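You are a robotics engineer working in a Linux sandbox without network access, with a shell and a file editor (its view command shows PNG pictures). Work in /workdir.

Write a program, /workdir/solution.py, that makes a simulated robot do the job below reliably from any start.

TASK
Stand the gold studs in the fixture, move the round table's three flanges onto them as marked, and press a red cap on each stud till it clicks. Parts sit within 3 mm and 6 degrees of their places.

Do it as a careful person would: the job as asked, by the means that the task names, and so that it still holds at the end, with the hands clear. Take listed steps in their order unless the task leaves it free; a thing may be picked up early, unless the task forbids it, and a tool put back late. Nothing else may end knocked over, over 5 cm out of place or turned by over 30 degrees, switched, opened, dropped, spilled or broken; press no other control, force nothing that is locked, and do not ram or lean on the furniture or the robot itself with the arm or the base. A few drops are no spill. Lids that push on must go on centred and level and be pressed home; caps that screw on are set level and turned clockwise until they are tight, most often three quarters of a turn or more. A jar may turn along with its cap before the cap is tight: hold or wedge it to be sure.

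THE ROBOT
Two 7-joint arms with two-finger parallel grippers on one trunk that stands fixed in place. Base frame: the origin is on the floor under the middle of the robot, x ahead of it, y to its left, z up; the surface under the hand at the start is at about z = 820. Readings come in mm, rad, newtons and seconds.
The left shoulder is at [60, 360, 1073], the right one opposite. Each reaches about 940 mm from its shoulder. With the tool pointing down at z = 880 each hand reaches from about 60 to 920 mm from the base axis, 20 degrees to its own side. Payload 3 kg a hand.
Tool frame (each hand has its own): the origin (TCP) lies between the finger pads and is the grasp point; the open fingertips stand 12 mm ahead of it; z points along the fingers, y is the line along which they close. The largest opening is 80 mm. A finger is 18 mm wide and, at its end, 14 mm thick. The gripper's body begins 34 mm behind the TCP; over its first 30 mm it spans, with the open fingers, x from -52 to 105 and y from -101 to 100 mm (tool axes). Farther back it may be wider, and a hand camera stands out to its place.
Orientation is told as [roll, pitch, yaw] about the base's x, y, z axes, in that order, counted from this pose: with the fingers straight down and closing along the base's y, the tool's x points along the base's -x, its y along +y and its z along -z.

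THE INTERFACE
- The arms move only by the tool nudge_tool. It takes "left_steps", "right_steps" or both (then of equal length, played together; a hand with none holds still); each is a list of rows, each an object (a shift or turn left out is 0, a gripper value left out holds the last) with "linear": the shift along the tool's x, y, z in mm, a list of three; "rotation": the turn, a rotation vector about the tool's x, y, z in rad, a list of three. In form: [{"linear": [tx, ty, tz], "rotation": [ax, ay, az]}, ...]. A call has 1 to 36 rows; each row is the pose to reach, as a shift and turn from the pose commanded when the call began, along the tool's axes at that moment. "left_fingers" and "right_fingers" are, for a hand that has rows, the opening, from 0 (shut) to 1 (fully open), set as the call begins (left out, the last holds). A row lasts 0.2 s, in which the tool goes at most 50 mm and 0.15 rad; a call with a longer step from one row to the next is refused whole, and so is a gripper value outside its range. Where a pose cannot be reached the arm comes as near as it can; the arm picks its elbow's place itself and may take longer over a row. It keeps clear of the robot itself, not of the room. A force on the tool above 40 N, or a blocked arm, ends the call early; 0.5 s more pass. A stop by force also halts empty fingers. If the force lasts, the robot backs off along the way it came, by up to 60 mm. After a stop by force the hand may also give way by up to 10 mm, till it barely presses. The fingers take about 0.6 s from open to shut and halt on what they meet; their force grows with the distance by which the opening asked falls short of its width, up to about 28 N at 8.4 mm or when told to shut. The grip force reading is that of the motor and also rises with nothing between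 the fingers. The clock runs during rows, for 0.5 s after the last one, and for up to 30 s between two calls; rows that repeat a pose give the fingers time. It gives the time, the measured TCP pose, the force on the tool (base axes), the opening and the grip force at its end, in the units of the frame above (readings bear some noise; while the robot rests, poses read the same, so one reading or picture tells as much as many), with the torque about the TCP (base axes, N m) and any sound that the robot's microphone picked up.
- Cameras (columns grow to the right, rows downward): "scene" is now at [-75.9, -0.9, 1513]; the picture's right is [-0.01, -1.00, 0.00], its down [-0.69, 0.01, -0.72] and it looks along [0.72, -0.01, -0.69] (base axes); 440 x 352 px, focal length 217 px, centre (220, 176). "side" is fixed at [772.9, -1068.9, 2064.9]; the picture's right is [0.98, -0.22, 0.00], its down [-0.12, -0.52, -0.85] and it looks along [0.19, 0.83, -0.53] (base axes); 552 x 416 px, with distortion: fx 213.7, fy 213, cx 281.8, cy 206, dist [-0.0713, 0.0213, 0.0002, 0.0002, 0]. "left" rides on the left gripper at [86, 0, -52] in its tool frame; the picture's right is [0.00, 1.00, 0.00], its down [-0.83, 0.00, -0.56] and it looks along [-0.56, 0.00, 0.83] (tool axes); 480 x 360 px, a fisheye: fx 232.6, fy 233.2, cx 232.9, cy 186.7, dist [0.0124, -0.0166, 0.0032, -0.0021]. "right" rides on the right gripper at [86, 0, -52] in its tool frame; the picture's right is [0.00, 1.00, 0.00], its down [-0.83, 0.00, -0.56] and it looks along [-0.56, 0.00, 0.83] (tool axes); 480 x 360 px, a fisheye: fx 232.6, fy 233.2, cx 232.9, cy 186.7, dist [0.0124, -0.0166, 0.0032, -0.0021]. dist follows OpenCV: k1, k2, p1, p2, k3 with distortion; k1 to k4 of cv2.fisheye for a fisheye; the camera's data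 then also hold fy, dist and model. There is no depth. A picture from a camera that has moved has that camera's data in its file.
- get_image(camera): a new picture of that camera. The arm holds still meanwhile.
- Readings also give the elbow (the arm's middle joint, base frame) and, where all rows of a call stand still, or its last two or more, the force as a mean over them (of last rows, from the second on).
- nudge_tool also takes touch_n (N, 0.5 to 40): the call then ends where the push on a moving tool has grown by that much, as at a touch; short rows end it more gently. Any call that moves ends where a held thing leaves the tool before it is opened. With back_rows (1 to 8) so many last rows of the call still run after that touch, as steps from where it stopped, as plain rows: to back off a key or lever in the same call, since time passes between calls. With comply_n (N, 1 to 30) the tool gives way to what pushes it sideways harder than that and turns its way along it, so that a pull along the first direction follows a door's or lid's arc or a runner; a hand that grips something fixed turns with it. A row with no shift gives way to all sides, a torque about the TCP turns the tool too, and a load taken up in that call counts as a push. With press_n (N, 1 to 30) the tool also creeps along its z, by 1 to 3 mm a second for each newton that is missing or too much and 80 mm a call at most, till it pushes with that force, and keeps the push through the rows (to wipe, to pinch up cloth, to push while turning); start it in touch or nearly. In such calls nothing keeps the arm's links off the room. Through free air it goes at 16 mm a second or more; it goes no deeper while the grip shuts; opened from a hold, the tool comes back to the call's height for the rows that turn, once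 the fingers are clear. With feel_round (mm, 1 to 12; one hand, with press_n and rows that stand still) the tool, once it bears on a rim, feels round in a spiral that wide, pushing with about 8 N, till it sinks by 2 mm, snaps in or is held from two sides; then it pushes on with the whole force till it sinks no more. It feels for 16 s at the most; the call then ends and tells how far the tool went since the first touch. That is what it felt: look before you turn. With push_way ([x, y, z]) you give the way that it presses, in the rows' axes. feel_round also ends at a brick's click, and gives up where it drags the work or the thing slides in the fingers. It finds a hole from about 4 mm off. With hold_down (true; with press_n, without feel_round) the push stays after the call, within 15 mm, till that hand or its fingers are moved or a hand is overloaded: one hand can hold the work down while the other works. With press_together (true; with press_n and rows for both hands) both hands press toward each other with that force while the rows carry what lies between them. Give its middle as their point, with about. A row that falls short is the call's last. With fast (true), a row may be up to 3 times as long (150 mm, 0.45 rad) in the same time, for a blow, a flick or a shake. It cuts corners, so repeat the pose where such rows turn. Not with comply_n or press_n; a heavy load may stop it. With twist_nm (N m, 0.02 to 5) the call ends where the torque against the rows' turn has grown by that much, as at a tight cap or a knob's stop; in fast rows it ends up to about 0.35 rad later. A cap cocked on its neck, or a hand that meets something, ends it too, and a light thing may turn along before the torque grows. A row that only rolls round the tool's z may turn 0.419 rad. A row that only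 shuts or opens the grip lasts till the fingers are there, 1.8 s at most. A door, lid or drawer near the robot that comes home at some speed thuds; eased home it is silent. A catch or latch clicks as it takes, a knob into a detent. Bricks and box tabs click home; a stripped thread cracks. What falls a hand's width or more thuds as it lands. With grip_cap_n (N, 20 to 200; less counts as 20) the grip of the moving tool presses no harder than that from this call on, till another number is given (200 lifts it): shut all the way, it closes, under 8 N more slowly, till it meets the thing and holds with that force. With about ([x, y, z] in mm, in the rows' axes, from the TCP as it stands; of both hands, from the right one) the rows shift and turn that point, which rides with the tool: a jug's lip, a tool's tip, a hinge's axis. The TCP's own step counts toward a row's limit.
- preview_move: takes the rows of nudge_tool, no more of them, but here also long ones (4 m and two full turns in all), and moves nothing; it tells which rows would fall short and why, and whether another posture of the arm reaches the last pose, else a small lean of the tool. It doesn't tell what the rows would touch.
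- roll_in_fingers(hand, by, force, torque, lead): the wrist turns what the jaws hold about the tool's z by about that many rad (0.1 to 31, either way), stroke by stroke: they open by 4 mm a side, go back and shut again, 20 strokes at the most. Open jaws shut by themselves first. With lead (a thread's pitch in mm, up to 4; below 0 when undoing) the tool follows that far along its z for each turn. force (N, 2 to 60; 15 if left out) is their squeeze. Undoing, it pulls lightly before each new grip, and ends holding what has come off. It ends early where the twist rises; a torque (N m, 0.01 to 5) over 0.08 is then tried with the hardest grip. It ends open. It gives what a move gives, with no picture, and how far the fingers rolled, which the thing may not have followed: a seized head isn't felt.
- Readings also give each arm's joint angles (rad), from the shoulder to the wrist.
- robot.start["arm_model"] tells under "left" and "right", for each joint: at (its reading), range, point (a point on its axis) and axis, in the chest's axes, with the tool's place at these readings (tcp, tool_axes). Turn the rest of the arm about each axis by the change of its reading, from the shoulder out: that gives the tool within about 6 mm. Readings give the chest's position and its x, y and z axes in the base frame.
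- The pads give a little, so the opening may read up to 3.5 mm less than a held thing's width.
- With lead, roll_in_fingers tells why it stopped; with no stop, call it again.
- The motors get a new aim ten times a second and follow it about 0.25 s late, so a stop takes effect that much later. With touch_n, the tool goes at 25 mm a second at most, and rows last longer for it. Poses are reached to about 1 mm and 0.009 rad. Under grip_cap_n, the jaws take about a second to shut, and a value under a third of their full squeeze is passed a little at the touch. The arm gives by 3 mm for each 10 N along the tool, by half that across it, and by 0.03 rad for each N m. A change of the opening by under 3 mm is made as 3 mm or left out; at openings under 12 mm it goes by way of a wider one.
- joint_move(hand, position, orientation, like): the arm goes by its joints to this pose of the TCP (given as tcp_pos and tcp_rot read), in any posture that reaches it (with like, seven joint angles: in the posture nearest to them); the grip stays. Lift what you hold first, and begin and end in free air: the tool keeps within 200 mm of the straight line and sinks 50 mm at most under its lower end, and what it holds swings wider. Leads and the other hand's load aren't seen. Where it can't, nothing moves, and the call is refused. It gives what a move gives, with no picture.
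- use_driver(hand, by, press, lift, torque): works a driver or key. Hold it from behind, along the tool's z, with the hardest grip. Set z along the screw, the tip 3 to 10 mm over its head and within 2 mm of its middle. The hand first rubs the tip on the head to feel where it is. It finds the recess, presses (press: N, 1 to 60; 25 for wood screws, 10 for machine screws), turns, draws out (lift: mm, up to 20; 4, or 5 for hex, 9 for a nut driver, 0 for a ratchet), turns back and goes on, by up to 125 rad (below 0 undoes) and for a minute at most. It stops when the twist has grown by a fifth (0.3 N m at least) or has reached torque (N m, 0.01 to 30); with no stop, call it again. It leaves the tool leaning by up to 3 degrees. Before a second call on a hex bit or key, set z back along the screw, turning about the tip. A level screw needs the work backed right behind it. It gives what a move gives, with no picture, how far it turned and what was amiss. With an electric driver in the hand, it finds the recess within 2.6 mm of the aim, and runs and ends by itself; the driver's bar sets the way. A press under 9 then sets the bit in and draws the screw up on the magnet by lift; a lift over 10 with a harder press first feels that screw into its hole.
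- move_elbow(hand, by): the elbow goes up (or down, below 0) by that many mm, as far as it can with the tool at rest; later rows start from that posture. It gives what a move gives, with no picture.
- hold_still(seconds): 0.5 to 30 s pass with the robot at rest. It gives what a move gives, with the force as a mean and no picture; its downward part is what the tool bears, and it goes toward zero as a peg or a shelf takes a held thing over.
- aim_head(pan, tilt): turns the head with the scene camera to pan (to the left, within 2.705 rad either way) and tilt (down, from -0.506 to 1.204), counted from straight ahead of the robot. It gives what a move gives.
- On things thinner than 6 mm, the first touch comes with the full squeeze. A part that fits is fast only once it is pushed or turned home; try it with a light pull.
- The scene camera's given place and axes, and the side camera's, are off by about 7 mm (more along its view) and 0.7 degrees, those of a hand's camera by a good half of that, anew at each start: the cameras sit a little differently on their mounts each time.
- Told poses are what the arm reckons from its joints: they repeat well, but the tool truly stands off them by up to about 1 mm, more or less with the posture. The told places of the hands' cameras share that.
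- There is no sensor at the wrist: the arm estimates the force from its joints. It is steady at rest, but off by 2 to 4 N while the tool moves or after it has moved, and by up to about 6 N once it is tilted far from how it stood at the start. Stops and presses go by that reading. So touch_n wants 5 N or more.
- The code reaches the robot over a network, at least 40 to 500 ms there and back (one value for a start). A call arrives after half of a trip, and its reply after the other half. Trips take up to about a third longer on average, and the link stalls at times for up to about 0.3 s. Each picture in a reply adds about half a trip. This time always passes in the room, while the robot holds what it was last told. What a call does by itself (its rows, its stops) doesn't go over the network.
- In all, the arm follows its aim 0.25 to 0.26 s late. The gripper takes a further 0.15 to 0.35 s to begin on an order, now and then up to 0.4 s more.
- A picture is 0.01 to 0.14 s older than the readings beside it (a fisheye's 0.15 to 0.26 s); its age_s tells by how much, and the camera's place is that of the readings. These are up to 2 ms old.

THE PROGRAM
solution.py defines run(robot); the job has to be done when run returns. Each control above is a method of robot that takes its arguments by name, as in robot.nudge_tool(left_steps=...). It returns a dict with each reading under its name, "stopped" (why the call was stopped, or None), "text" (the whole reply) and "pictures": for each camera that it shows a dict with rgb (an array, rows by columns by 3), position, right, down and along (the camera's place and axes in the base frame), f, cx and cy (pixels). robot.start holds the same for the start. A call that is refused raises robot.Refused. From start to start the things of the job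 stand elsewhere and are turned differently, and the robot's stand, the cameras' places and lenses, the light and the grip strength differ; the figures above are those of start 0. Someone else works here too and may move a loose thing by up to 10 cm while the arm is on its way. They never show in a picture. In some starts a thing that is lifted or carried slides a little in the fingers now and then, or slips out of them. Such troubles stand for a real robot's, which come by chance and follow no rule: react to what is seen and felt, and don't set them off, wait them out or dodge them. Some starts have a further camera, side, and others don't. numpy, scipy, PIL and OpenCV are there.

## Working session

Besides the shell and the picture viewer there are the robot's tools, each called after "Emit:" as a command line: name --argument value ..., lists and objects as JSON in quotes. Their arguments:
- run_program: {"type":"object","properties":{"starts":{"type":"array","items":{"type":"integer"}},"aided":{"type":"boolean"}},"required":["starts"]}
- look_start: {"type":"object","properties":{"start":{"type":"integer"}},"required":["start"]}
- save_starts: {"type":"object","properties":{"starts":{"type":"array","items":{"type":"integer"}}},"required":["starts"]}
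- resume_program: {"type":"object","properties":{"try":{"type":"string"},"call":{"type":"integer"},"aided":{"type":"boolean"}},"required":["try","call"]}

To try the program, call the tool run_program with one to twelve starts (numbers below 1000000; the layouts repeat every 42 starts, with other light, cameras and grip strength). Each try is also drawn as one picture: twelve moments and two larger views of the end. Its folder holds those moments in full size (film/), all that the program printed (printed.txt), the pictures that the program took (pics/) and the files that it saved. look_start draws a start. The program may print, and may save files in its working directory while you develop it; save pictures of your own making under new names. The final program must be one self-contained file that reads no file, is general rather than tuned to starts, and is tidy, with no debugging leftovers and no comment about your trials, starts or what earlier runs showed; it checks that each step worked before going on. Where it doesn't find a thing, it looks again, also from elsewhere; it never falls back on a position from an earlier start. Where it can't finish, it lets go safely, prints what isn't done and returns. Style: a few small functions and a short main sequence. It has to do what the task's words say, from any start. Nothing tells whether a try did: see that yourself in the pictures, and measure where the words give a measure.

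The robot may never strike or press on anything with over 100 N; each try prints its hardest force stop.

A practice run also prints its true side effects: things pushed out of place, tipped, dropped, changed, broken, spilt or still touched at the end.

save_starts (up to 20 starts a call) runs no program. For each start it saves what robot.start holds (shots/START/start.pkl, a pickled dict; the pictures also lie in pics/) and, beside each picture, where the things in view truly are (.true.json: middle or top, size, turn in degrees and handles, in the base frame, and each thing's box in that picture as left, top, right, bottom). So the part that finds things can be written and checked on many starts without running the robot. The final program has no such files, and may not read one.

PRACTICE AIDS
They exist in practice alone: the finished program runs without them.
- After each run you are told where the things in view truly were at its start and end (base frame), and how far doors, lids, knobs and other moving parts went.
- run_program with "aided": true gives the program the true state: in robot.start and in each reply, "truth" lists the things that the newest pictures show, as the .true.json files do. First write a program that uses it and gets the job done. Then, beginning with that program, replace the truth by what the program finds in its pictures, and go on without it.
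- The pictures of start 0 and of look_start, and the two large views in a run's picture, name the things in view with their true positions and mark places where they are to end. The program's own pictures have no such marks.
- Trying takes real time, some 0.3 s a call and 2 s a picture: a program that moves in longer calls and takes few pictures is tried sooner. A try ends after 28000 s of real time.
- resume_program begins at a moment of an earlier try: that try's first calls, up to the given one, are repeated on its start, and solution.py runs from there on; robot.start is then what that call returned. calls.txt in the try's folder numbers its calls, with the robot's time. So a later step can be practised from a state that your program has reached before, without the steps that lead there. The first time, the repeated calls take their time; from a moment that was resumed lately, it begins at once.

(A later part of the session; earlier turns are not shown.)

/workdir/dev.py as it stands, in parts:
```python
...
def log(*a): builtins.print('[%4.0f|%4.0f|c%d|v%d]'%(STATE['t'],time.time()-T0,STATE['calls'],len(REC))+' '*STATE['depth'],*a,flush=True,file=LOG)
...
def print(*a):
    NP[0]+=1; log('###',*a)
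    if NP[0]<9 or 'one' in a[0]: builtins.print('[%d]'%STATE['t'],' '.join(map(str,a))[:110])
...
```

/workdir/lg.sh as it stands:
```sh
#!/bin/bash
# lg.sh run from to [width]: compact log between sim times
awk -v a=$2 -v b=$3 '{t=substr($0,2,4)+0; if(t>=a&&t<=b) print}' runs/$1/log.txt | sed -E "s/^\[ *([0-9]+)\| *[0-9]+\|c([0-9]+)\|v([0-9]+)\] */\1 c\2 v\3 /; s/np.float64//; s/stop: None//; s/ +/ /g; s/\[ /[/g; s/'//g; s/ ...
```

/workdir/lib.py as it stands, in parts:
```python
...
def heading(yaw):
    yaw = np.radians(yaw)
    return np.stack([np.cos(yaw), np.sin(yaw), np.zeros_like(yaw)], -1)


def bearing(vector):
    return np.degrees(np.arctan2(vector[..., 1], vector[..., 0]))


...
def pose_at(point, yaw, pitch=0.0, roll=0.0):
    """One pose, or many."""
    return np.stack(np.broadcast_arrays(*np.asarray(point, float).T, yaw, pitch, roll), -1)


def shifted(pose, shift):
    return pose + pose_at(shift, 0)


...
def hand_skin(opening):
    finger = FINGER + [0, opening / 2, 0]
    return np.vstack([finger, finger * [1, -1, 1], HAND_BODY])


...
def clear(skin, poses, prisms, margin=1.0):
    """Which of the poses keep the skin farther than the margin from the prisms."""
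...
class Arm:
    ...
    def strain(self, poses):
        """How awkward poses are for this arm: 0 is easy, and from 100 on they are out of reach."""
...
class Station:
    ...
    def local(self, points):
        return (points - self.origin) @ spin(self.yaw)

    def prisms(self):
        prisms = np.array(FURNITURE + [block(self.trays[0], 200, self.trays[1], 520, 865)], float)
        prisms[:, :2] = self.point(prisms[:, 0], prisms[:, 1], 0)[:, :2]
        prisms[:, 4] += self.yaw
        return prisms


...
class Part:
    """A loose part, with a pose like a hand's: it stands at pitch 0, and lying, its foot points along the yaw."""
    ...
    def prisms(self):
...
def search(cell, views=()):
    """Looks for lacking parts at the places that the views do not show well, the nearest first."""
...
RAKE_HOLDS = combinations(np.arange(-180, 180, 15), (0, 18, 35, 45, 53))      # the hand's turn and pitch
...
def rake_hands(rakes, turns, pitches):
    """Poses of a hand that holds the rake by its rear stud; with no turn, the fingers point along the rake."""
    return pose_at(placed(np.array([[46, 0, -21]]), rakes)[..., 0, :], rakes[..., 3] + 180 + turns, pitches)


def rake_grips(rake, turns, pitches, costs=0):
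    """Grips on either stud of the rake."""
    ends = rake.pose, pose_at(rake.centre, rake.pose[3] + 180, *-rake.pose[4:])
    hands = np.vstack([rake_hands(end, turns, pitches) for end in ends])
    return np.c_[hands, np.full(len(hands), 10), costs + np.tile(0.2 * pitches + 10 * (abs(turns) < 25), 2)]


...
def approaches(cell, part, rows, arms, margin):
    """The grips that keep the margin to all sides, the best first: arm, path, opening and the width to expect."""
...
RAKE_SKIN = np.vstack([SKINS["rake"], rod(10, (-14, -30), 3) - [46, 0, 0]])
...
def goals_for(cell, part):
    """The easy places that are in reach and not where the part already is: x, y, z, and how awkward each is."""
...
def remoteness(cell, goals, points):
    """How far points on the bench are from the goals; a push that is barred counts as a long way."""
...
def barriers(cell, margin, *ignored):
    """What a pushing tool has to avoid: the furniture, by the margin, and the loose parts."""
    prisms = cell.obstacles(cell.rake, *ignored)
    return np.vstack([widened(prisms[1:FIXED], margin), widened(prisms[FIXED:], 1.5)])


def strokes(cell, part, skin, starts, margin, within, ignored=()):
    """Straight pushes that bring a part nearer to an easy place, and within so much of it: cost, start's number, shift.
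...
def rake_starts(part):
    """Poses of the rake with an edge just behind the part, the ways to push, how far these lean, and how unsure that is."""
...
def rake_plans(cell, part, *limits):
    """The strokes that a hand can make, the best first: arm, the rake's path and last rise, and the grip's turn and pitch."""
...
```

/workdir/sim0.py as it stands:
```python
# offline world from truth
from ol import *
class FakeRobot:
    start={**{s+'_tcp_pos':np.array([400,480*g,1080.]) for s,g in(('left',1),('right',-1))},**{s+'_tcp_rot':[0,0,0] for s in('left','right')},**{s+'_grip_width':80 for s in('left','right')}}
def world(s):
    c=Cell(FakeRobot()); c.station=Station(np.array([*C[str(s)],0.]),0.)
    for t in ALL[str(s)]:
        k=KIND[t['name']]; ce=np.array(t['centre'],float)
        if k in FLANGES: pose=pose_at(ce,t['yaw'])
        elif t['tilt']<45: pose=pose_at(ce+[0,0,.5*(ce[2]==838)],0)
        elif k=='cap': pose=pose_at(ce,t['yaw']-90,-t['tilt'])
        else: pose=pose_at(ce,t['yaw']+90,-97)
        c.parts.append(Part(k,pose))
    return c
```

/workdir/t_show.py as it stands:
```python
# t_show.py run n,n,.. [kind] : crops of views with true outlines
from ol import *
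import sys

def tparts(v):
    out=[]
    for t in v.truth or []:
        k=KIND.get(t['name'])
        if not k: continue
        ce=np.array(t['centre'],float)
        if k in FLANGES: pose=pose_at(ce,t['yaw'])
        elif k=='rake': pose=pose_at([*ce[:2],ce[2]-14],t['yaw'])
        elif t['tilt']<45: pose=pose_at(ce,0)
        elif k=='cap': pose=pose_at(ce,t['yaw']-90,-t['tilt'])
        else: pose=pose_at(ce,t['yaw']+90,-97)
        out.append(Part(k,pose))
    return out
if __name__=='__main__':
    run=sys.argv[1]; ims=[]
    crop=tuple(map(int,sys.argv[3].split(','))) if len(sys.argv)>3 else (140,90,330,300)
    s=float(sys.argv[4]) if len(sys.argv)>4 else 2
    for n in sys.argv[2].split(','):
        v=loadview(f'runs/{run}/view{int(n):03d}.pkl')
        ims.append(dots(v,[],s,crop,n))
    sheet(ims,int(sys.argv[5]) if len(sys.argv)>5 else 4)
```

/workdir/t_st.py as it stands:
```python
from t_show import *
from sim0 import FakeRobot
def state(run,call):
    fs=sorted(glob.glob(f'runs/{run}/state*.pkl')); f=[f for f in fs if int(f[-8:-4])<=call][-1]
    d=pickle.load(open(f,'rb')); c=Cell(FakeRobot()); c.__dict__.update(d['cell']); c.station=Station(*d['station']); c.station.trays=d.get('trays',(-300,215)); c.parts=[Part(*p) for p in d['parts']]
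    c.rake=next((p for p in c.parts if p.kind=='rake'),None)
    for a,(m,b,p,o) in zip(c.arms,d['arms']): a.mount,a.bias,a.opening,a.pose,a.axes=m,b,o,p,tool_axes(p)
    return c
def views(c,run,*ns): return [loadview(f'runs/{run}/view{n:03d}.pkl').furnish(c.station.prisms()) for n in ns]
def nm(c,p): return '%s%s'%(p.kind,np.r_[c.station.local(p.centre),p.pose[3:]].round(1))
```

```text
truly, at the end (base frame, mm): gold stud middle [434.0, 11.0, 838.0], turned 36.0 degrees; gold stud middle [435.0, -143.0, 838.0], turned 172.0 degrees; gold stud middle [435.0, 55.0, 838.0], turned 51.0 degrees; gold stud middle [433.0, 188.0, 838.0], turned -125.0 degrees; gold stud middle [687.0, -131.0, 838.0], turned -160.0 degrees; brass flange middle [865.0, 97.0, 891.0], turned 0.0 degrees; copper flange middle [879.0, 308.0, 894.0], turned -116.0 degrees; blue flange middle [737.0, 225.0, 891.0], turned -90.0 degrees; red thread cap middle [432.0, 143.0, 832.0], turned -167.0 degrees; red thread cap middle [437.0, -209.0, 832.0], turned 25.0 degrees; red thread cap middle [435.0, -98.0, 832.0], turned 105.0 degrees; red thread cap middle [436.0, 99.0, 832.0], turned 14.0 degrees; red thread cap middle [434.0, -32.0, 832.0], turned 131.0 degrees; red thread cap middle [711.0, 51.0, 827.0], turned 0.0 degrees; zinc-plated flange middle [683.0, 575.0, 839.0], turned -179.0 degrees; blackened flange middle [683.0, 575.0, 833.0], turned 91.0 degrees
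truly, parts that move: round table index button slides from 0 (shut) to 4 (open) mm: -0 at the start, -0 to -0 on the way, -0 at the end; round table power switch turns from 0 (shut) to 90 (open) degrees: 0 at the start, 0 to 0.2 on the way, 0 at the end; small round table turns from 0 (shut) to 360 (open) degrees: -0 at the start, -0 to -0 on the way, 0 at the end; scale power button slides from 0 (shut) to 4 (open) mm: -0 at the start, -0 to -0 on the way, -0 at the end; upper bench drawer slides from 0 (shut) to 360 (open) mm: 0 at the start, 0 to 0 on the way, 0 at the end
[593] Setback: the fingers missed a cap
[662] Setback: the hand met something on its way to a cap
[692] Setback: the hand met something on its way to a cap
[713] Setback: the hand met something on its way to a cap
[746] Setback: the hand met something on its way to a cap
[781] Setback: the hand met something on its way to a cap
[816] Setback: the hand met something on its way to a cap
[850] Setback: the hand met something on its way to a cap
[917] Not done: 1 brass flange not in place, 1 copper flange not in place, 1 blue flange not in place, 6 stud not in

start 265: the program ran to its end; ended at 1412 s after 967 calls; force stops 0; side effects: none; picture: runs/037_start265/film.png
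truly, at the start (base frame, mm): gold stud middle [594.0, 71.0, 842.0], turned 13.0 degrees; gold stud middle [730.0, -312.0, 838.0], turned 86.0 degrees; gold stud middle [683.0, -317.0, 838.0], turned 7.0 degrees; gold stud middle [581.0, -22.0, 838.0], turned -30.0 degrees; gold stud middle [689.0, -438.0, 838.0], turned -102.0 degrees; gold stud middle [693.0, -384.0, 838.0], turned -162.0 degrees; brass flange middle [857.0, 99.0, 894.0], turned -108.0 degrees; copper flange middle [874.0, 274.0, 894.0], turned -143.0 degrees; blue flange middle [737.0, 175.0, 891.0], turned -90.0 degrees; red thread cap middle [619.0, -35.0, 827.0], turned -175.0 degrees; red thread cap middle [622.0, -397.0, 827.0], turned 46.0 degrees; red thread cap middle [624.0, -202.0, 835.0], turned 157.0 degrees; red thread cap middle [605.0, -107.0, 827.0], turned -5.0 degrees; red thread cap middle [740.0, -382.0, 827.0], turned 81.0 degrees; round table index button middle [681.0, -109.0, 865.0], slid to -0.0 (shut 0.0, open 4.0); round table power switch middle [681.0, -48.0, 872.0], turned to 0.0 degrees (shut 0.0, open 90.0)
truly, at the end (base frame, mm): gold stud middle [626.0, 29.0, 851.0], turned -22.0 degrees; gold stud middle [624.0, 121.0, 851.0], turned 166.0 degrees; gold stud middle [625.0, 246.0, 851.0], turned 39.0 degrees; gold stud middle [625.0, 153.0, 851.0], turned 19.0 degrees; gold stud middle [625.0, 279.0, 851.0], turned -103.0 degrees; brass flange middle [625.0, 325.0, 839.0], turned -89.0 degrees; copper flange middle [625.0, 200.0, 839.0], turned -91.0 degrees; blue flange middle [624.0, 75.0, 839.0], turned -90.0 degrees; red thread cap middle [625.0, 153.0, 860.0], turned 40.0 degrees; red thread cap middle [625.0, 370.0, 860.0], turned -106.0 degrees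; red thread cap middle [625.0, 279.0, 860.0], turned -35.0 degrees; red thread cap middle [625.0, 246.0, 860.0], turned 177.0 degrees; red thread cap middle [624.0, 121.0, 860.0], turned -45.0 degrees; red thread cap middle [626.0, 29.0, 860.0], turned 133.0 degrees; zinc-plated flange middle [659.0, 537.0, 839.0], turned 175.0 degrees; blackened flange middle [659.0, 537.0, 833.0], turned 85.0 degrees
truly, parts that move: round table index button slides from 0 (shut) to 4 (open) mm: -0 at the start, -0 to -0 on the way, -0 at the end; round table power switch turns from 0 (shut) to 90 (open) degrees: 0 at the start, 0 to 0 on the way, 0 at the end; small round table turns from 0 (shut) to 360 (open) degrees: 0 at the start, 0 to 0 on the way, -0 at the end; scale power button slides from 0 (shut) to 4 (open) mm: -0 at the start, -0 to -0 on the way, -0 at the end; gauge plunger slides from 0 (shut) to 70 (open) mm: 0 at the start, 0 to 0 on the way, 0 at the end; upper bench drawer slides from 0 (shut) to 360 (open) mm: 0 at the start, 0 to 0 on the way, 0 at the end; scale tare button slides from 0 (shut) to 4 (open) mm: -0 at the start, -0 to -0 on the way, -0 at the end; scale pan slides from 0 (shut) to 8 (open) mm: -0 at the start, -0 to -0 on the way, -0 at the end
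[1411] Done.
```

```bash
cd /workdir; ./lg.sh 037_start271 540 620 250 | tail -42
```

```text
544 c337 v48 nudge r {touch_n: 6} @ [-384.9 -337.7 844. ] F [-0.3 -0.3 -2.4] w 9.0 
545 c338 v48 nudge r {f: 0.3} @ [-384.8 -336.8 844.1] F [-0.4 -0.4 -0.2] w 24.1 
547 c341 v49 confirm rake[-340.1 -322.3 823. 17.5 0. ] sup 0.84 1.19 err [0.6 1.1 -14. ] tyaw -163.0 tilt 0
547 c341 v49 find_again cap[-128.8 -134.1 827. 86. -90. ] [634.1 190.2 828.5 360. 0. 0. ] [616.7 180.2 828.5 360. 0. 0. ] 
547 c341 v49 look_round [619.3 181.7 827. ] 
555 c349 v51 review 2 lacking [] blue[-98.2 42.4 891.7 77.8 0. ] stud[-108.1 -69. 838.5 0. 0. ] stud[-429.7 -257.4 838.5 0. 0. ] cap[-383.8 -257.6 832. 0.1 0. ] rake[-340.1 -322.3 823. 17.5 0. ] cap[-138. -140.5 827. 97.1 -90. ]
555 c349 v51 tidy cap[-138. -140.5 827. 97.1 -90. ] 2.4 
566 c354 v51 nudge l {f: (0.54)} @ [-145.1 -149.4 920.1] F [0. 0.6 0.8] w 42.8 
568 c357 v52 confirm cap[-138. -140.5 827. 97.1 -90. ] sup 0.00 0.00 err [0.5 2.2 0. ] tyaw -174.0 tilt 90
568 c357 v52 grasp left cap[-138. -140.5 827. 97.1 -90. ] [625.6 182.8 835.9 -127.9 17. 0. ] 28.0 
571 c358 v52 nudge l {touch_n: 7} @ [-139.8 -141.9 835.6] F [-0.1 -0.8 -0.6] w 42.8 
572 c359 v52 nudge l {f: 0.0} @ [-139.7 -142.3 835.7] F [0.3 -0.7 -0.8] w 25.2 
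574 c360 v52 set_aside left 
580 c363 v52 nudge l {touch_n: 6} @ [-382.7 -172.4 835.9] F [0. -0.3 1.6] w 25.2 
582 c364 v52 nudge l {f: 0.5} @ [-382.8 -172.4 836. ] F [-0.1 -0.3 1.6] w 40.0 
584 c367 v53 confirm cap[-383.5 -171.5 827. 162.7 -90. ] sup 1.00 0.94 err [-0. -0.2 0. ] tyaw -107.0 tilt 90
584 c367 v53 tidy cap[-383.5 -171.5 827. 162.7 -90. ] 2.4 
593 c370 v53 nudge l {f: (0.36)} @ [-377.7 -173.2 923.9] F [-1. -0.3 -1.5] w 29.2 
595 c373 v54 confirm cap[-384.8 -171.4 827. 162.7 -90. ] sup 1.00 0.95 err [-1.3 -0. 0. ] tyaw -107.0 tilt 90
595 c373 v54 grasp left cap[-384.8 -171.4 827. 162.7 -90. ] [386.4 152.2 836.6 -197.3 -30. 0. ] 14.0 
598 c374 v54 nudge l {touch_n: 7} @ [-378.5 -172.7 837. ] F [-1.2 -0.5 0.1] w 29.2 
599 c375 v54 nudge l {f: 0.0} @ [-378.5 -172.7 837.1] F [-1.2 -0.7 0.1] w 13.0 
601 c376 v54 set_aside left 
612 c380 v54 nudge l {touch_n: 6} @ [-380.1 -397.9 840.3] F [1.2 -1.2 1.6] w 13.0 
613 c381 v54 nudge l {f: 0.35} @ [-380.1 -397.9 840.2] F [1.2 -1.2 1.6] w 28.1 
616 c384 v55 confirm cap[-384.2 -391.2 832. 300.6 0. ] sup 1.00 0.88 err [-0.4 0.1 0. ] tyaw -45.0 tilt 0
616 c384 v55 tidy stud[-108.1 -69. 838.5 0. 0. ] 2.4 
616 c384 v55 tidy stud[-108.1 -69. 838.5 0. 0. ] 1.4 
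616 c384 v55 shove stud[-108.1 -69. 838.5 0. 0. ] 20 
616 c384 v55 rake_out stud[-108.1 -69. 838.5 0. 0. ] 22 
616 c384 v55 tidy stud[-108.1 -69. 838.5 0. 0. ] 0.3 
616 c384 v55 rake_out stud[-108.1 -69. 838.5 0. 0. ] 999 
616 c384 v55 shove stud[-108.1 -69. 838.5 0. 0. ] 999 
616 c384 v55 rake_out stud[-108.1 -69. 838.5 0. 0. ] 999 [stud[-108.1 -69. 838.5 0. 0. ]] 
616 c384 v55 roll stud[-108.1 -69. 838.5 0. 0. ] 
616 c384 v55 tidy stud[-108.1 -69. 838.5 0. 0. ] -2.2 
616 c384 v55 ### Setback: a stud is out of reach
616 c384 v55 recover 
```

```bash
cd /workdir && ./lg.sh 037_start285 540 720 210 | head -70
```

```text
540 c350 v51 nudge r {touch_n: 6} @ [-434.2 -36.9 843.6] F [2.3 1.5 1.1] w 8.5 
541 c351 v51 nudge r {f: 0.29} @ [-434.2 -37.1 842.2] F [2.1 1.1 0.4] w 23.5 
544 c354 v52 confirm stud[-430.7 -37.1 838.5 -0.1 0. ] sup 1.00 0.86 err [1.2 -0.3 0.5] tyaw -125.0 tilt 0
544 c354 v52 tidy cap[-179.8 -156. 827. 105.3 -90. ] 2.4 
544 c354 v52 tidy stud[-138.5 -129.9 838.5 0. 0. ] 2.4 
557 c359 v52 nudge l {f: (0.31)} @ [-157.7 -145.8 932.1] F [-2.6 0. -3. ] w 24.8 
559 c362 v53 confirm stud[-138.5 -129.9 838.5 0. 0. ] sup 0.00 0.00 err [0.6 0.3 0.5] tyaw 66.0 tilt 0
559 c362 v53 grasp left stud[-138.5 -129.9 838.5 0. 0. ] [723.6 92.7 850.3 -140. 30. 0. ] 10.0 
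562 c363 v53 nudge l {touch_n: 7} @ [-141.3 -133. 850.7] F [-4.3 -1. -1.6] w 24.8 
563 c364 v53 nudge l {f: 0.0} @ [-141.5 -132.8 850.5] F [-3.6 -1. -2. ] w 8.5 
564 c365 v53 set_aside left 
575 c369 v53 nudge l {touch_n: 6} @ [-427.5 331.7 850.5] F [-2.6 0.4 0. ] w 8.5 
576 c370 v53 nudge l {f: 0.29} @ [-427.5 331.7 850.5] F [-2.3 0.6 -0.7] w 23.5 
578 c373 v54 confirm stud[-429. 334.5 838.5 -60.1 0. ] sup 1.00 0.80 err [0.4 0.2 0.5] tyaw 146.0 tilt 0
578 c373 v54 tidy cap[-179.8 -156. 827. 105.3 -90. ] 2.4 
578 c373 v54 tidy cap[-179.8 -156. 827. 105.3 -90. ] 1.4 
584 c376 v54 nudge l {f: (0.42)} @ [-175. -149. 923.4] F [-2.6 -1.1 -0.8] w 33.3 
586 c379 v55 confirm cap[-180.5 -156.4 827. 103.8 -90. ] sup 1.00 0.88 err [-0.4 -0.3 0. ] tyaw -165.0 tilt 90
586 c379 v55 grasp left cap[-180.5 -156.4 827. 103.8 -90. ] [690.2 75.7 835.4 -127.2 12. 0. ] 28.0 
589 c380 v55 nudge l {touch_n: 7} @ [-174.8 -149.4 834.9] F [-2.9 -2.1 -1.1] w 33.3 
590 c381 v55 nudge l {f: 0.0} @ [-174.7 -149.5 834.8] F [-2.8 -1.8 -1.3] w 0.0 
592 c382 v55 nudge l {f: (0.42)} @ [-174.7 -149.5 834.8] F [-2.9 -1.7 -1.2] w 34.0 
593 c383 v55 ### Setback: the fingers missed a cap
593 c383 v55 recover 
595 c385 v55 look_round [685.4 69.1 840. ] 
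601 c393 v57 review 2 lacking [] brass[0.4 -128.3 892.1 0.2 0. ] copper[11.2 80.6 897.5 66. 0. 10. ] blue[-127.2 0.2 892. 90.2 0. ] cap[-186.6 -171.9 827. 113.6 -90. ]
601 c393 v57 tidy cap[-186.6 -171.9 827. 113.6 -90. ] 2.4 
601 c393 v57 tidy cap[-186.6 -171.9 827. 113.6 -90. ] 1.4 
601 c393 v57 shove cap[-186.6 -171.9 827. 113.6 -90. ] 20 
601 c393 v57 rake_out cap[-186.6 -171.9 827. 113.6 -90. ] 22 
601 c393 v57 tidy cap[-186.6 -171.9 827. 113.6 -90. ] 0.3 
601 c393 v57 rake_out cap[-186.6 -171.9 827. 113.6 -90. ] 999 
601 c393 v57 shove cap[-186.6 -171.9 827. 113.6 -90. ] 999 
607 c396 v57 nudge l {f: 1.0} @ [-255.7 -171.6 924.3] F [-1.3 -0.7 -1.3] w 79.9 
609 c399 v58 confirm cap[-185.9 -172.1 827. 116.6 -90. ] sup 1.00 0.88 err [0.3 -0. 0. ] tyaw -155.0 tilt 90
613 c404 v59 confirm cap[-186.1 -172.3 827. 118. -90. ] sup 1.00 0.89 err [0.1 -0.2 0. ] tyaw -155.0 tilt 90
613 c404 v59 sweep left [-255. -172. 837.5 -90. 0. 0. ] [-223. -172.1 837.5 -90. 0. 0. ] rise 0 grip 
616 c405 v59 nudge l {touch_n: 9} @ [-254.9 -172.2 837.7] F [-1.6 -1.2 -1.4] w 79.9 
618 c406 v59 nudge l {touch_n: 9} @ [-223. -172. 837.9] F [-2.4 -1.1 -1.5] w 79.9 
621 c408 v59 find_again cap[-186.1 -172.3 827. 118. -90. ] [610.1 53. 837.5 -90. 0. 0. ] [642.1 53. 837.5 -90. 0. 0. ] 
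621 c408 v59 look_round [711.1 52.8 827. ] 
627 c416 v61 review 2 lacking [] brass[-0.4 -128.2 892.1 0.2 0. ] copper[11.2 80.6 897.5 66. 0. 10. ] blue[-127.2 0.2 892. 90.2 0. ] stud[-178.2 -357. 838.5 0. 0. ] cap[-429.2 -322.4 832. 89.8 0. ] cap[-430.5 -
627 c416 v61 tidy cap[-161.2 -173.6 827. 90.3 -90. ] 2.4 
627 c416 v61 tidy cap[-161.2 -173.6 827. 90.3 -90. ] 1.4 
627 c416 v61 shove cap[-161.2 -173.6 827. 90.3 -90. ] 20 
627 c416 v61 rake_out cap[-161.2 -173.6 827. 90.3 -90. ] 22 
627 c416 v61 tidy cap[-161.2 -173.6 827. 90.3 -90. ] 0.3 
627 c416 v61 rake_out cap[-161.2 -173.6 827. 90.3 -90. ] 999 
627 c416 v61 shove cap[-161.2 -173.6 827. 90.3 -90. ] 999 
627 c416 v61 rake_out cap[-161.2 -173.6 827. 90.3 -90. ] 999 [cap[-161.2 -173.6 827. 90.3 -90. ]] 
627 c416 v61 roll cap[-161.2 -173.6 827. 90.3 -90. ] 
635 c421 v62 confirm cap[-161.2 -173.6 827. 90.3 -90. ] sup 0.00 0.00 err [268. -47.4 -5. ] tyaw 14.0 tilt 0
635 c421 v62 sweep left [-127.2 -203.9 844.5 50. 0. 0. ] [-109.2 -203.8 844.5 50. 0. 0. ] rise 10.5 grip 
638 c422 v62 nudge l {touch_n: 9} @ [-127.4 -203.9 845.5] F [-2.5 0.7 2.6] w 79.9 
640 c423 v62 nudge l {touch_n: 9} @ [-109.4 -204.3 845.8] F [-2.6 -0.3 2.1] w 79.9 
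642 c425 v62 find_again cap[-161.2 -173.6 827. 90.3 -90. ] [738. 21.3 848. 50. 0. 0. ] [756. 21.4 848. 50. 0. 0. ] 
642 c425 v62 look_round [722. 51.6 827. ] 
648 c433 v64 review 2 lacking [] brass[-0.4 -128.2 892.1 0.2 0. ] blue[-127.2 0.2 892. 90.2 0. ] stud[-178.1 -356.2 838.5 0. 0. ] cap[-429.2 -322.4 832. 89.8 0. ] cap[-430.5 -256.2 832. 150.2 0. ] stud[-430.7 -
648 c433 v64 tidy cap[-154.9 -173.1 829.3 91.3 -96.5] 2.4 
648 c433 v64 tidy cap[-154.9 -173.1 829.3 91.3 -96.5] 1.4 
648 c433 v64 shove cap[-154.9 -173.1 829.3 91.3 -96.5] 20 
648 c433 v64 rake_out cap[-154.9 -173.1 829.3 91.3 -96.5] 22 
648 c433 v64 tidy cap[-154.9 -173.1 829.3 91.3 -96.5] 0.3 
648 c433 v64 rake_out cap[-154.9 -173.1 829.3 91.3 -96.5] 999 
648 c433 v64 shove cap[-154.9 -173.1 829.3 91.3 -96.5] 999 
648 c433 v64 rake_out cap[-154.9 -173.1 829.3 91.3 -96.5] 999 [cap[-154.9 -173.1 829.3 91.3 -96.5]] 
648 c433 v64 roll cap[-154.9 -173.1 829.3 91.3 -96.5] 
648 c433 v64 tidy cap[-154.9 -173.1 829.3 91.3 -96.5] -2.2 
656 c436 v64 nudge l {f: (0.49)} @ [-151.7 -165.1 926. ] F [-0.7 0.5 -0.5] w 38.4 
658 c439 v65 confirm cap[-154.9 -173.1 829.3 91.3 -96.5] sup 0.00 0.00 err [274.3 -46.9 -2.7] tyaw 14.0 tilt 0
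```

```bash
cd /workdir && cat > t_x.py <<'E'
import glob,re,numpy as np
num=lambda s:np.array([float(x) for x in re.findall(r'-?\d+\.?\d*',s)])
W=lambda a:(a+180)%360-180
rows=[]
for f in sorted(glob.glob('runs/03[0-7]_start*/log.txt')):
    L=open(f).read().split('\n'); org=None
    for i,l in enumerate(L):
        m=re.search(r'calibrate \w+ \[(.*?)\]',l)
        if m: org=num(m[1])
        m=re.search(r'grasp +(left|right) (cap|stud)\[(.*?)\] \[(.*?)\] ([\d.]+)',l)
        if not m or org is None: continue
        p,g=num(m[3]),num(m[4])
        if not 45<abs(p[4])<135: continue
        slant=(g[3]-p[3]+90)%180-90
        if abs(slant)<12: continue
        d=p[:2]+org[:2]-g[:2]; slide=d@[np.cos(np.radians(g[3])),np.sin(np.radians(g[3]))]
        res='ok'; w=None
        for l2 in L[i+1:i+12]:
            if 'grasp' in l2 or 'confirm' in l2: break
            mm=re.search(r"fingers': 0.0\}.* w ([\d.]+)",l2)
            if mm and w is None: w=mm[1]
            if '###' in l2: res='MISS' if 'missed' in l2 else 'SLIP' if 'slipped' in l2 else 'other'; break
        rows.append((m[2],round(abs(slant)),round(-slide),int(g[4]),round(g[2]-p[2]),w,res,f[5:17],'%d,%d'%tuple(p[:2])))
for r in sorted(rows): print(*r)
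E
python t_x.py
```

```text
cap 13 0 0 10 12.7 ok 035_start187 -160,-329
cap 14 1 -12 8 13.0 ok 037_start273 -123,-498
cap 14 1 0 10 13.0 ok 037_start271 -160,-329
cap 14 3 12 10 12.8 ok 032_start96/ -90,-301
cap 14 4 12 8 12.9 ok 032_start122 -137,-516
cap 15 -9 6 10 12.9 ok 033_start159 -167,-163
cap 15 -3 0 10 12.8 ok 036_start211 -113,-327
cap 15 -1 -6 10 12.7 ok 036_start175 -159,-488
cap 15 -1 12 8 13.2 ok 032_start124 -172,-114
cap 15 0 -6 9 12.7 ok 032_start100 -169,-399
cap 15 0 0 10 13.0 ok 036_start187 -160,-329
cap 15 0 12 8 13.1 ok 037_start292 -172,-113
cap 15 1 -12 8 13.1 ok 032_start105 -124,-499
cap 15 3 0 7 12.7 ok 037_start277 -384,-191
cap 15 3 17 9 13.1 SLIP 036_start245 -143,-140
cap 15 4 12 8 13.1 ok 034_start206 -136,-516
cap 15 6 -6 9 None other 037_start285 -153,-174
cap 15 6 -6 10 None other 037_start285 -153,-173
cap 15 6 -6 10 None other 037_start285 -153,-174
cap 15 6 -6 10 None other 037_start285 -153,-174
cap 15 6 -6 10 None other 037_start285 -154,-174
cap 15 9 22 9 12.7 ok 032_start115 -151,-114
cap 16 -8 0 8 13.0 ok 032_start108 -225,-326
cap 16 0 -6 9 12.5 ok 032_start124 -138,-490
cap 16 0 -6 9 12.9 ok 034_start184 -169,-399
cap 16 2 -6 9 12.6 ok 034_start189 -125,-499
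cap 16 3 12 8 13.0 ok 035_start175 -158,-489
cap 20 -8 0 7 None other 032_start108 -225,-326
cap 21 -4 -6 10 13.0 ok 037_start292 -153,-333
cap 22 -9 0 10 None other 037_start285 -154,-173
cap 22 -9 6 9 None other 037_start285 -154,-174
cap 22 -3 -6 8 13.2 ok 033_start155 -273,-256
cap 22 0 17 9 12.8 ok 032_start101 -140,-144
cap 22 3 12 10 13.0 ok 034_start185 -138,-146
cap 22 9 -6 10 None other 037_start285 -154,-172
cap 22 9 -6 10 None other 037_start285 -154,-174
cap 22 10 22 9 12.9 ok 034_start199 -150,-114
cap 23 -9 -12 8 12.8 ok 037_start273 -78,-265
cap 23 -7 0 7 13.0 ok 034_start192 -225,-326
cap 25 7 -6 8 13.2 ok 035_start170 -263,-177
cap 26 -6 -12 10 12.6 SLIP 034_start189 -77,-266
cap 27 -10 -6 9 12.8 ok 035_start177 -109,-494
cap 28 -6 -12 10 12.7 ok 032_start105 -78,-266
cap 29 2 6 10 12.9 ok 034_start180 -93,-294
cap 30 -3 -12 10 12.9 ok 037_start255 -166,-136
cap 30 -1 0 10 12.5 ok 032_start124 -152,-335
cap 30 0 0 7 13.2 ok 034_start208 -164,-365
cap 30 0 17 9 13.0 ok 036_start246 -145,-144
cap 30 3 17 9 12.9 ok 034_start180 -146,-139
cap 30 3 17 9 13.0 ok 034_start208 -121,-155
cap 30 3 17 9 13.4 ok 037_start292 -122,-155
cap 30 5 17 10 12.9 ok 032_start124 -122,-153
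cap 32 4 -12 8 13.2 ok 036_start170 -263,-178
cap 37 -9 -6 8 12.8 ok 035_start174 -243,-284
cap 38 -9 6 9 20.0 other 034_start184 -110,-198
cap 38 -7 6 8 12.8 ok 033_start158 -115,-496
cap 38 1 17 10 12.9 ok 034_start206 -78,-185
cap 38 3 30 10 12.9 ok 035_start194 -188,-17
cap 38 8 -6 10 14.0 ok 035_start172 -95,-275
cap 38 9 17 9 0.0 MISS 037_start255 -167,-98
cap 43 0 -24 9 13.3 ok 034_start180 -189,34
cap 45 -3 17 9 16.8 SLIP 034_start184 -107,-177
cap 45 2 17 9 25.2 ok 037_start271 -138,-140
cap 45 3 22 9 0.0 MISS 032_start122 -92,-182
cap 45 4 12 8 25.2 ok 035_start172 -165,-129
cap 51 -9 12 8 0.0 MISS 033_start159 -180,-156
cap 51 -9 12 8 0.0 MISS 037_start285 -180,-156
cap 52 6 17 10 12.5 ok 035_start194 -130,-140
cap 59 4 -12 10 26.3 ok 032_start122 -166,-329
cap 60 -7 6 8 26.3 ok 036_start170 -89,-195
cap 60 9 22 9 25.9 ok 035_start187 -143,-127
cap 63 4 0 7 26.5 ok 032_start98/ -180,-441
cap 67 -1 -6 10 26.2 ok 034_start206 -166,-329
cap 67 0 -12 10 25.6 ok 034_start209 -159,-133
cap 67 0 12 8 26.0 ok 032_start96/ -171,-119
cap 67 8 -12 11 0.0 MISS 035_start177 -177,-461
cap 68 -8 12 8 0.0 MISS 034_start199 -84,-198
cap 68 -5 17 12 25.2 SLIP 034_start199 -92,-192
cap 68 -1 17 9 26.3 ok 035_start170 -89,-181
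cap 68 0 17 9 26.0 ok 035_start174 -133,-150
cap 68 6 17 9 25.9 ok 035_start171 -160,-114
cap 68 9 22 9 25.9 ok 036_start187 -145,-128
cap 70 7 6 8 25.9 ok 034_start189 -178,-364
cap 74 0 38 10 26.2 ok 032_start125 -212,-150
cap 74 4 38 10 25.2 ok 034_start209 -211,-150
cap 75 -7 12 10 24.4 SLIP 032_start115 -84,-197
cap 75 -3 17 9 23.8 ok 036_start215 -145,-143
cap 75 -2 17 9 23.8 ok 036_start210 -88,-183
cap 75 -1 17 9 25.3 ok 037_start260 -182,-91
cap 75 0 17 9 25.3 ok 035_start176 -182,-92
cap 75 3 6 10 24.8 ok 037_start255 -160,-324
cap 75 3 17 9 25.3 ok 036_start220 -83,-178
cap 75 7 17 9 25.5 ok 035_start177 -105,-162
cap 75 9 -6 10 24.0 ok 033_start159 -93,-279
cap 75 9 12 8 23.4 ok 035_start188 -154,-393
cap 77 9 0 7 24.1 ok 032_start105 -179,-364
cap 79 3 12 8 23.5 ok 036_start186 -171,-421
cap 79 4 45 10 23.6 ok 037_start293 -212,-150
cap 79 9 0 7 24.2 ok 034_start182 -180,-441
cap 80 -9 0 7 23.4 ok 035_start188 -269,-129
cap 80 -4 0 10 23.5 ok 037_start274 -90,-319
cap 80 -3 -12 8 23.5 ok 035_start186 -169,-422
cap 80 -3 0 7 24.1 ok 034_start209 -288,-411
cap 80 -1 12 8 24.5 ok 036_start215 -272,-315
cap 80 0 -24 9 23.8 ok 035_start191 -176,-374
cap 80 3 0 7 23.8 ok 032_start125 -289,-411
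cap 80 9 0 7 23.3 ok 036_start220 -268,-89
cap 81 -3 0 7 23.9 ok 035_start176 -247,-297
cap 82 -9 6 10 23.4 SLIP 034_start182 -158,-160
cap 82 -8 6 9 23.3 ok 030_start56/ -157,-163
cap 82 -6 0 7 23.7 ok 034_start198 -285,-449
cap 82 -5 0 7 23.8 SLIP 032_start114 -286,-448
cap 82 -4 -12 8 23.8 ok 036_start210 -145,-482
cap 82 -4 0 7 24.0 ok 033_start155 -175,-363
cap 82 -3 -6 10 23.5 ok 036_start191 -177,-374
cap 82 1 -12 10 23.5 ok 036_start246 -170,-135
cap 82 3 17 9 23.8 ok 032_start125 -159,-132
cap 82 3 22 9 23.6 ok 032_start96/ -158,-118
cap 82 6 0 7 23.8 ok 036_start215 -239,-273
cap 82 6 12 10 23.4 ok 034_start182 -96,-294
cap 82 8 0 10 23.7 ok 035_start171 -158,-322
cap 83 -7 -6 10 23.4 ok 033_start154 -110,-501
cap 83 -3 -6 10 23.5 SLIP 033_start151 -179,-323
cap 83 0 6 14 23.1 ok 037_start285 -94,-278
cap 83 1 0 10 23.4 ok 035_start188 -102,-322
cap 84 -5 0 7 23.6 ok 037_start282 -285,-449
cap 84 -3 0 10 23.6 ok 037_start277 -179,-323
cap 84 6 17 9 23.4 ok 034_start199 -32,-330
cap 85 -1 0 7 23.5 ok 037_start265 -259,-283
cap 85 -1 0 7 23.7 ok 035_start170 -293,-496
cap 85 0 0 7 23.4 ok 036_start187 -295,-558
cap 85 1 0 7 23.5 ok 037_start259 -114,-561
cap 85 1 0 7 23.7 ok 036_start175 -115,-561
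cap 85 2 6 8 23.6 ok 037_start260 -249,-298
cap 85 3 17 9 None other 034_start199 -33,-329
cap 85 4 0 7 23.8 ok 037_start293 -289,-411
cap 85 4 6 8 23.5 ok 035_start177 -251,-249
cap 86 -6 -12 10 23.6 ok 037_start293 -164,-135
cap 86 -3 -6 8 23.6 ok 036_start237 -251,-235
cap 86 -2 6 8 23.5 ok 035_start177 -181,-449
cap 86 -1 0 7 23.5 ok 033_start151 -244,-338
cap 86 0 0 7 23.5 ok 035_start191 -267,-233
cap 86 0 0 7 23.5 ok 036_start191 -227,-525
cap 86 0 0 7 23.5 ok 036_start211 -303,-378
cap 86 5 -12 10 23.5 ok 036_start170 -209,-62
cap 87 -2 0 7 23.5 ok 036_start246 -287,-324
cap 87 -1 -6 8 23.7 ok 035_start171 -89,-332
cap 87 0 0 7 23.7 ok 036_start170 -293,-495
cap 87 0 0 7 23.8 ok 037_start293 -257,-200
cap 87 1 0 7 23.5 ok 037_start259 -157,-489
cap 88 -5 0 7 23.8 ok 032_start99/ -287,-498
cap 88 -3 12 8 23.5 ok 034_start183 -286,-499
cap 88 -1 0 7 23.5 ok 032_start108 -296,-343
cap 88 0 -6 8 23.4 ok 037_start255 -90,-332
cap 88 0 0 7 23.7 ok 034_start192 -297,-342
cap 88 0 6 8 23.5 ok 036_start191 -268,-232
cap 88 1 -6 8 23.7 ok 032_start115 -173,-409
cap 89 3 17 9 23.5 ok 036_start211 -155,-344
cap 89 5 -6 8 23.5 ok 035_start170 -211,-62
cap 90 -9 6 10 23.4 SLIP 034_start182 -155,-161
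cap 90 -4 0 10 23.5 ok 036_start246 -91,-328
cap 90 -1 -6 14 23.2 ok 037_start265 -93,-278
cap 90 0 0 7 23.5 ok 032_start125 -258,-201
cap 90 0 0 7 23.8 ok 034_start199 -173,-409
cap 90 0 0 7 23.8 ok 034_start209 -256,-201
cap 90 0 6 9 23.4 ok 037_start273 -169,-413
cap 90 0 12 8 23.7 ok 034_start184 -115,-177
cap 90 4 6 8 23.5 ok 037_start265 -245,-209
cap 90 9 0 7 23.8 ok 033_start155 -235,-242
stud 14 2 0 10 8.0 ok 034_start189 -249,-70
stud 14 9 38 10 7.8 ok 036_start210 -182,-8
stud 15 6 30 10 8.0 ok 032_start96/ -316,117
stud 17 -1 38 11 None other 033_start159 -223,-157
stud 22 -3 -6 9 8.5 ok 035_start171 -412,-215
stud 22 -3 12 11 8.0 SLIP 037_start277 -100,-182
stud 22 -1 -12 11 8.2 ok 034_start192 -91,-181
stud 29 10 -12 10 8.1 ok 035_start188 -182,-136
stud 30 0 17 9 8.4 ok 032_start108 -90,-179
stud 30 4 6 10 16.2 ok 033_start151 -98,-179
stud 30 6 6 10 16.3 ok 032_start101 -91,-179
stud 30 6 6 10 7.8 ok 034_start185 -91,-179
stud 38 -9 0 8 8.1 ok 033_start159 -261,-30
stud 52 9 -12 11 7.8 ok 036_start220 -162,-150
stud 68 -6 12 11 36.2 ok 035_start186 -102,-196
stud 68 -6 17 12 36.2 ok 036_start186 -103,-195
stud 74 1 6 9 37.0 ok 033_start158 -250,-290
stud 75 -10 12 8 2.5 MISS 035_start176 -84,-195
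stud 76 1 0 10 37.2 ok 033_start151 -362,-213
stud 77 7 12 8 3.6 MISS 033_start159 -229,-165
stud 80 2 0 7 36.7 ok 036_start246 -75,-292
stud 81 1 6 10 36.3 SLIP 033_start159 -231,-170
stud 82 -10 -6 9 36.3 ok 033_start159 -201,-166
stud 82 -6 22 11 15.0 other 035_start194 -66,-230
stud 82 7 -12 11 36.8 ok 035_start176 -69,-205
stud 83 -6 -6 9 36.8 ok 032_start114 -423,190
stud 88 0 -12 10 36.1 ok 034_start208 -178,-436
stud 89 -2 0 10 36.3 ok 032_start115 -165,-323
stud 90 -7 0 8 36.7 ok 033_start151 -301,-307
stud 90 -2 12 15 1.9 MISS 036_start246 -88,-267
stud 90 4 12 10 36.0 ok 034_start199 -165,-323
stud 90 9 6 8 36.3 ok 034_start182 -75,-297
```

```bash
cd /workdir && cat > t_y.py <<'E'
from t_st import *
import time
c=state('037_start271',384)
p=min([p for p in c.parts if p.kind=='stud'],key=lambda p:norm(c.station.local(p.centre)[:2]))
print(c.station.origin,nm(c,p))
starts=rake_starts(p); (turns,pitches),hand=RAKE_HOLDS,hand_skin(10); prisms=barriers(c,2)
alone=Part("rake", pose_at([0, 0, 823], 0))
usable = np.flatnonzero(clear(hand_skin(25), rake_hands(alone.pose, turns, pitches), alone.prisms(), 1.5))
f=strokes(c,p,RAKE_SKIN,starts,2,999); print(len(f)); seen=set(); n=0
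for cost,k,sh in f:
    rake=starts[0][k]
    H=rake_hands(rake,turns[usable],pitches[usable]); ok=clear(hand,H,prisms); H2=rake_hands(shifted(rake,sh),turns[usable],pitches[usable]); ok2=ok&clear(hand,H2,prisms)
    s=[a.strain(H[ok2]).min().round() if ok2.any() else None for a in c.arms]
    if ok.any() and (k not in seen or ok2.any()): n+=1; print(round(cost),'way',starts[1][k],'lean',starts[2][k],'len',norm(sh).round(),'rake',c.station.local(rake[:3]).round(),rake[3]%360,'tcp',c.station.local(H[0,:3]).round(),ok.sum(),ok2.sum(),s)
    seen.add(k)
    if n>25: break
print(len(seen))
print(remoteness(c,goals_for(c,p),p.centre+np.arange(0,100,10)[:,None]*heading(280)))
print(remoteness(c,goals_for(c,p),p.centre+np.arange(0,100,10)[:,None]*heading(290)))
print(remoteness(c,goals_for(c,p),p.centre+np.arange(0,100,10)[:,None]*heading(80)))
E
timeout 550 python t_y.py | head -50
```

```text
[765.24 325.93   0.  ] stud[-108.1  -69.   838.5    0.     0.     0. ]
789
94 way 270 lean 0 len 96.0 rake [-145.  -24.  834.] 331.0 tcp [-185.   -2.  856.] 1 1 [np.float64(140.0), np.float64(190.0)]
95 way 270 lean 0 len 104.0 rake [-145.  -24.  834.] 331.0 tcp [-185.   -2.  856.] 1 1 [np.float64(140.0), np.float64(190.0)]
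99 way 280 lean 0 len 120.0 rake [-152.  -31.  834.] 341.0 tcp [-196.  -16.  856.] 10 1 [np.float64(155.0), np.float64(174.0)]
99 way 270 lean 0 len 88.0 rake [-145.  -24.  834.] 331.0 tcp [-185.   -2.  856.] 1 1 [np.float64(140.0), np.float64(190.0)]
100 way 280 lean 0 len 112.0 rake [-152.  -31.  834.] 341.0 tcp [-196.  -16.  856.] 10 1 [np.float64(155.0), np.float64(174.0)]
102 way 270 lean 0 len 112.0 rake [-145.  -24.  834.] 331.0 tcp [-185.   -2.  856.] 1 1 [np.float64(140.0), np.float64(190.0)]
103 way 280 lean 0 len 104.0 rake [-152.  -31.  834.] 341.0 tcp [-196.  -16.  856.] 10 1 [np.float64(155.0), np.float64(174.0)]
103 way 270 lean 0 len 80.0 rake [-145.  -24.  834.] 331.0 tcp [-185.   -2.  856.] 1 1 [np.float64(140.0), np.float64(190.0)]
105 way 270 lean 10 len 72.0 rake [-152.  -31.  828.] 341.0 tcp [-196.  -16.  850.] 6 5 [np.float64(79.0), np.float64(43.0)]
109 way 270 lean 0 len 72.0 rake [-145.  -24.  834.] 331.0 tcp [-185.   -2.  856.] 1 1 [np.float64(140.0), np.float64(190.0)]
110 way 280 lean 0 len 96.0 rake [-152.  -31.  834.] 341.0 tcp [-196.  -16.  856.] 10 1 [np.float64(155.0), np.float64(174.0)]
111 way 270 lean 10 len 64.0 rake [-152.  -31.  828.] 341.0 tcp [-196.  -16.  850.] 6 5 [np.float64(79.0), np.float64(43.0)]
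116 way 270 lean 0 len 64.0 rake [-145.  -24.  834.] 331.0 tcp [-185.   -2.  856.] 1 1 [np.float64(140.0), np.float64(190.0)]
116 way 270 lean 10 len 56.0 rake [-152.  -31.  828.] 341.0 tcp [-196.  -16.  850.] 6 5 [np.float64(79.0), np.float64(43.0)]
118 way 280 lean 0 len 88.0 rake [-152.  -31.  834.] 341.0 tcp [-196.  -16.  856.] 10 4 [np.float64(78.0), np.float64(77.0)]
118 way 260 lean 10 len 72.0 rake [-145.  -24.  834.] 331.0 tcp [-185.   -2.  856.] 1 1 [np.float64(140.0), np.float64(190.0)]
124 way 260 lean 10 len 64.0 rake [-145.  -24.  834.] 331.0 tcp [-185.   -2.  856.] 1 1 [np.float64(140.0), np.float64(190.0)]
124 way 280 lean 0 len 80.0 rake [-152.  -31.  834.] 341.0 tcp [-196.  -16.  856.] 10 6 [np.float64(78.0), np.float64(43.0)]
124 way 270 lean 10 len 72.0 rake [-144.  -30.  834.] 341.0 tcp [-188.  -15.  856.] 3 3 [np.float64(108.0), np.float64(88.0)]
127 way 280 lean 0 len 72.0 rake [-152.  -31.  834.] 341.0 tcp [-196.  -16.  856.] 10 7 [np.float64(78.0), np.float64(43.0)]
128 way 270 lean 10 len 64.0 rake [-144.  -30.  834.] 341.0 tcp [-188.  -15.  856.] 3 3 [np.float64(108.0), np.float64(88.0)]
131 way 280 lean 0 len 64.0 rake [-152.  -31.  834.] 341.0 tcp [-196.  -16.  856.] 10 7 [np.float64(78.0), np.float64(43.0)]
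132 way 270 lean 0 len 56.0 rake [-145.  -24.  834.] 331.0 tcp [-185.   -2.  856.] 1 1 [np.float64(140.0), np.float64(190.0)]
132 way 270 lean 10 len 56.0 rake [-144.  -30.  834.] 341.0 tcp [-188.  -15.  856.] 3 3 [np.float64(108.0), np.float64(88.0)]
135 way 280 lean 0 len 56.0 rake [-152.  -31.  834.] 341.0 tcp [-196.  -16.  856.] 10 7 [np.float64(78.0), np.float64(43.0)]
136 way 270 lean 10 len 72.0 rake [-152.  -31.  834.] 341.0 tcp [-196.  -16.  856.] 10 8 [np.float64(78.0), np.float64(43.0)]
26
[171.92 165.92 151.23 141.15 125.35  99.16  76.7   65.71  53.49  38.48]
[171.92 167.91 159.99 152.36 144.34 114.91  94.48  86.22  72.39  57.73]
[171.92 196.31 212.14 232.09 265.1  270.39 275.86 279.34 282.83 284.28]
```

```bash
cd /workdir && cat > t_y.py <<'E'
from t_st import *
import time
c=state('037_start271',384)
p=min([p for p in c.parts if p.kind=='stud'],key=lambda p:norm(c.station.local(p.centre)[:2]))
print([nm(c,q) for q in c.parts if c.station.local(q.centre)[0]<-300])
t=time.time()
for arm,path,rise,turn,pitch in islice(rake_plans(c,p,999),30):
    sh=path[-1][:2]-path[-2][:2]; key=(round(bearing(np.r_[sh,0])),round(path[-2][3])%360)
    rows=rake_grips(c.rake,np.array([turn]),pitch)
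    print('  ',arm.side,c.station.local(path[-2][:3]).round(),'yaw',key[1],'way',key[0],'len',norm(sh).round(),turn,pitch,len(list(approaches(c,c.rake,rows,[arm],2.4))),arm.strain(rows[:,:-2]).round())
print(time.time()-t)
E
timeout 550 python t_y.py | head -50
```

```text
['cap[-426.4 -544.5  832.   360.2    0.     0. ]', 'cap[-428.7 -478.4  832.   330.1    0.     0. ]', 'stud[-430.  -345.4  838.5  -30.     0.     0. ]', 'cap[-428.2 -301.4  832.    30.2    0.     0. ]', 'stud[-427.8 -390.7  838.5   -0.2    0.     0. ]', 'cap[-428.7 -433.4  832.   360.1    0.     0. ]', 'stud[-429.7 -257.4  838.5    0.     0.     0. ]', 'cap[-383.8 -257.6  832.     0.1    0.     0. ]', 'rake[-340.1 -322.3  823.    17.5    0.     0. ]', 'cap[-384.2 -391.2  832.   300.6    0.     0. ]']
   right [-152.  -31.  828.] yaw 341 way -90 len 72.0 30 45 0 [182.   0.]
   right [-152.  -31.  828.] yaw 341 way -90 len 64.0 30 45 0 [182.   0.]
   right [-152.  -31.  828.] yaw 341 way -90 len 56.0 30 45 0 [182.   0.]
   right [-152.  -31.  828.] yaw 341 way -90 len 72.0 30 45 0 [182.   0.]
   right [-152.  -31.  828.] yaw 341 way -90 len 64.0 30 45 0 [182.   0.]
   right [-152.  -31.  828.] yaw 341 way -90 len 56.0 30 45 0 [182.   0.]
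   right [-152.  -31.  834.] yaw 341 way -80 len 88.0 30 45 0 [182.   0.]
   right [-152.  -31.  834.] yaw 341 way -80 len 80.0 30 45 0 [182.   0.]
   right [-152.  -31.  834.] yaw 341 way -90 len 72.0 45 53 0 [264.   0.]
   right [-152.  -31.  834.] yaw 341 way -90 len 72.0 30 45 0 [182.   0.]
   right [-152.  -31.  834.] yaw 341 way -80 len 72.0 45 53 0 [264.   0.]
   right [-152.  -31.  834.] yaw 341 way -80 len 72.0 30 45 0 [182.   0.]
   right [-152.  -31.  834.] yaw 341 way -90 len 64.0 45 53 0 [264.   0.]
   right [-152.  -31.  834.] yaw 341 way -90 len 64.0 30 45 0 [182.   0.]
   right [-152.  -31.  834.] yaw 341 way -90 len 56.0 45 53 0 [264.   0.]
   right [-152.  -31.  834.] yaw 341 way -90 len 56.0 30 45 0 [182.   0.]
   right [-152.  -31.  834.] yaw 341 way -80 len 64.0 45 53 0 [264.   0.]
   right [-152.  -31.  834.] yaw 341 way -80 len 64.0 30 45 0 [182.   0.]
   right [-152.  -31.  834.] yaw 341 way -80 len 56.0 45 53 0 [264.   0.]
   right [-152.  -31.  834.] yaw 341 way -80 len 56.0 30 45 0 [182.   0.]
   right [-152.  -31.  828.] yaw 341 way -90 len 48.0 30 45 0 [182.   0.]
   right [-152.  -31.  834.] yaw 341 way -90 len 72.0 45 53 0 [264.   0.]
   right [-152.  -31.  834.] yaw 341 way -90 len 72.0 30 45 0 [182.   0.]
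   right [-152.  -31.  834.] yaw 341 way -90 len 64.0 45 53 0 [264.   0.]
   right [-152.  -31.  834.] yaw 341 way -90 len 64.0 30 45 0 [182.   0.]
   right [-152.  -31.  834.] yaw 341 way -90 len 56.0 45 53 0 [264.   0.]
   right [-152.  -31.  834.] yaw 341 way -90 len 56.0 30 45 0 [182.   0.]
   right [-152.  -31.  828.] yaw 341 way -90 len 40.0 30 45 0 [182.   0.]
   right [-152.  -31.  828.] yaw 341 way -90 len 48.0 30 45 0 [182.   0.]
   right [-152.  -31.  828.] yaw 341 way -90 len 32.0 30 45 0 [182.   0.]
3.709571599960327
```

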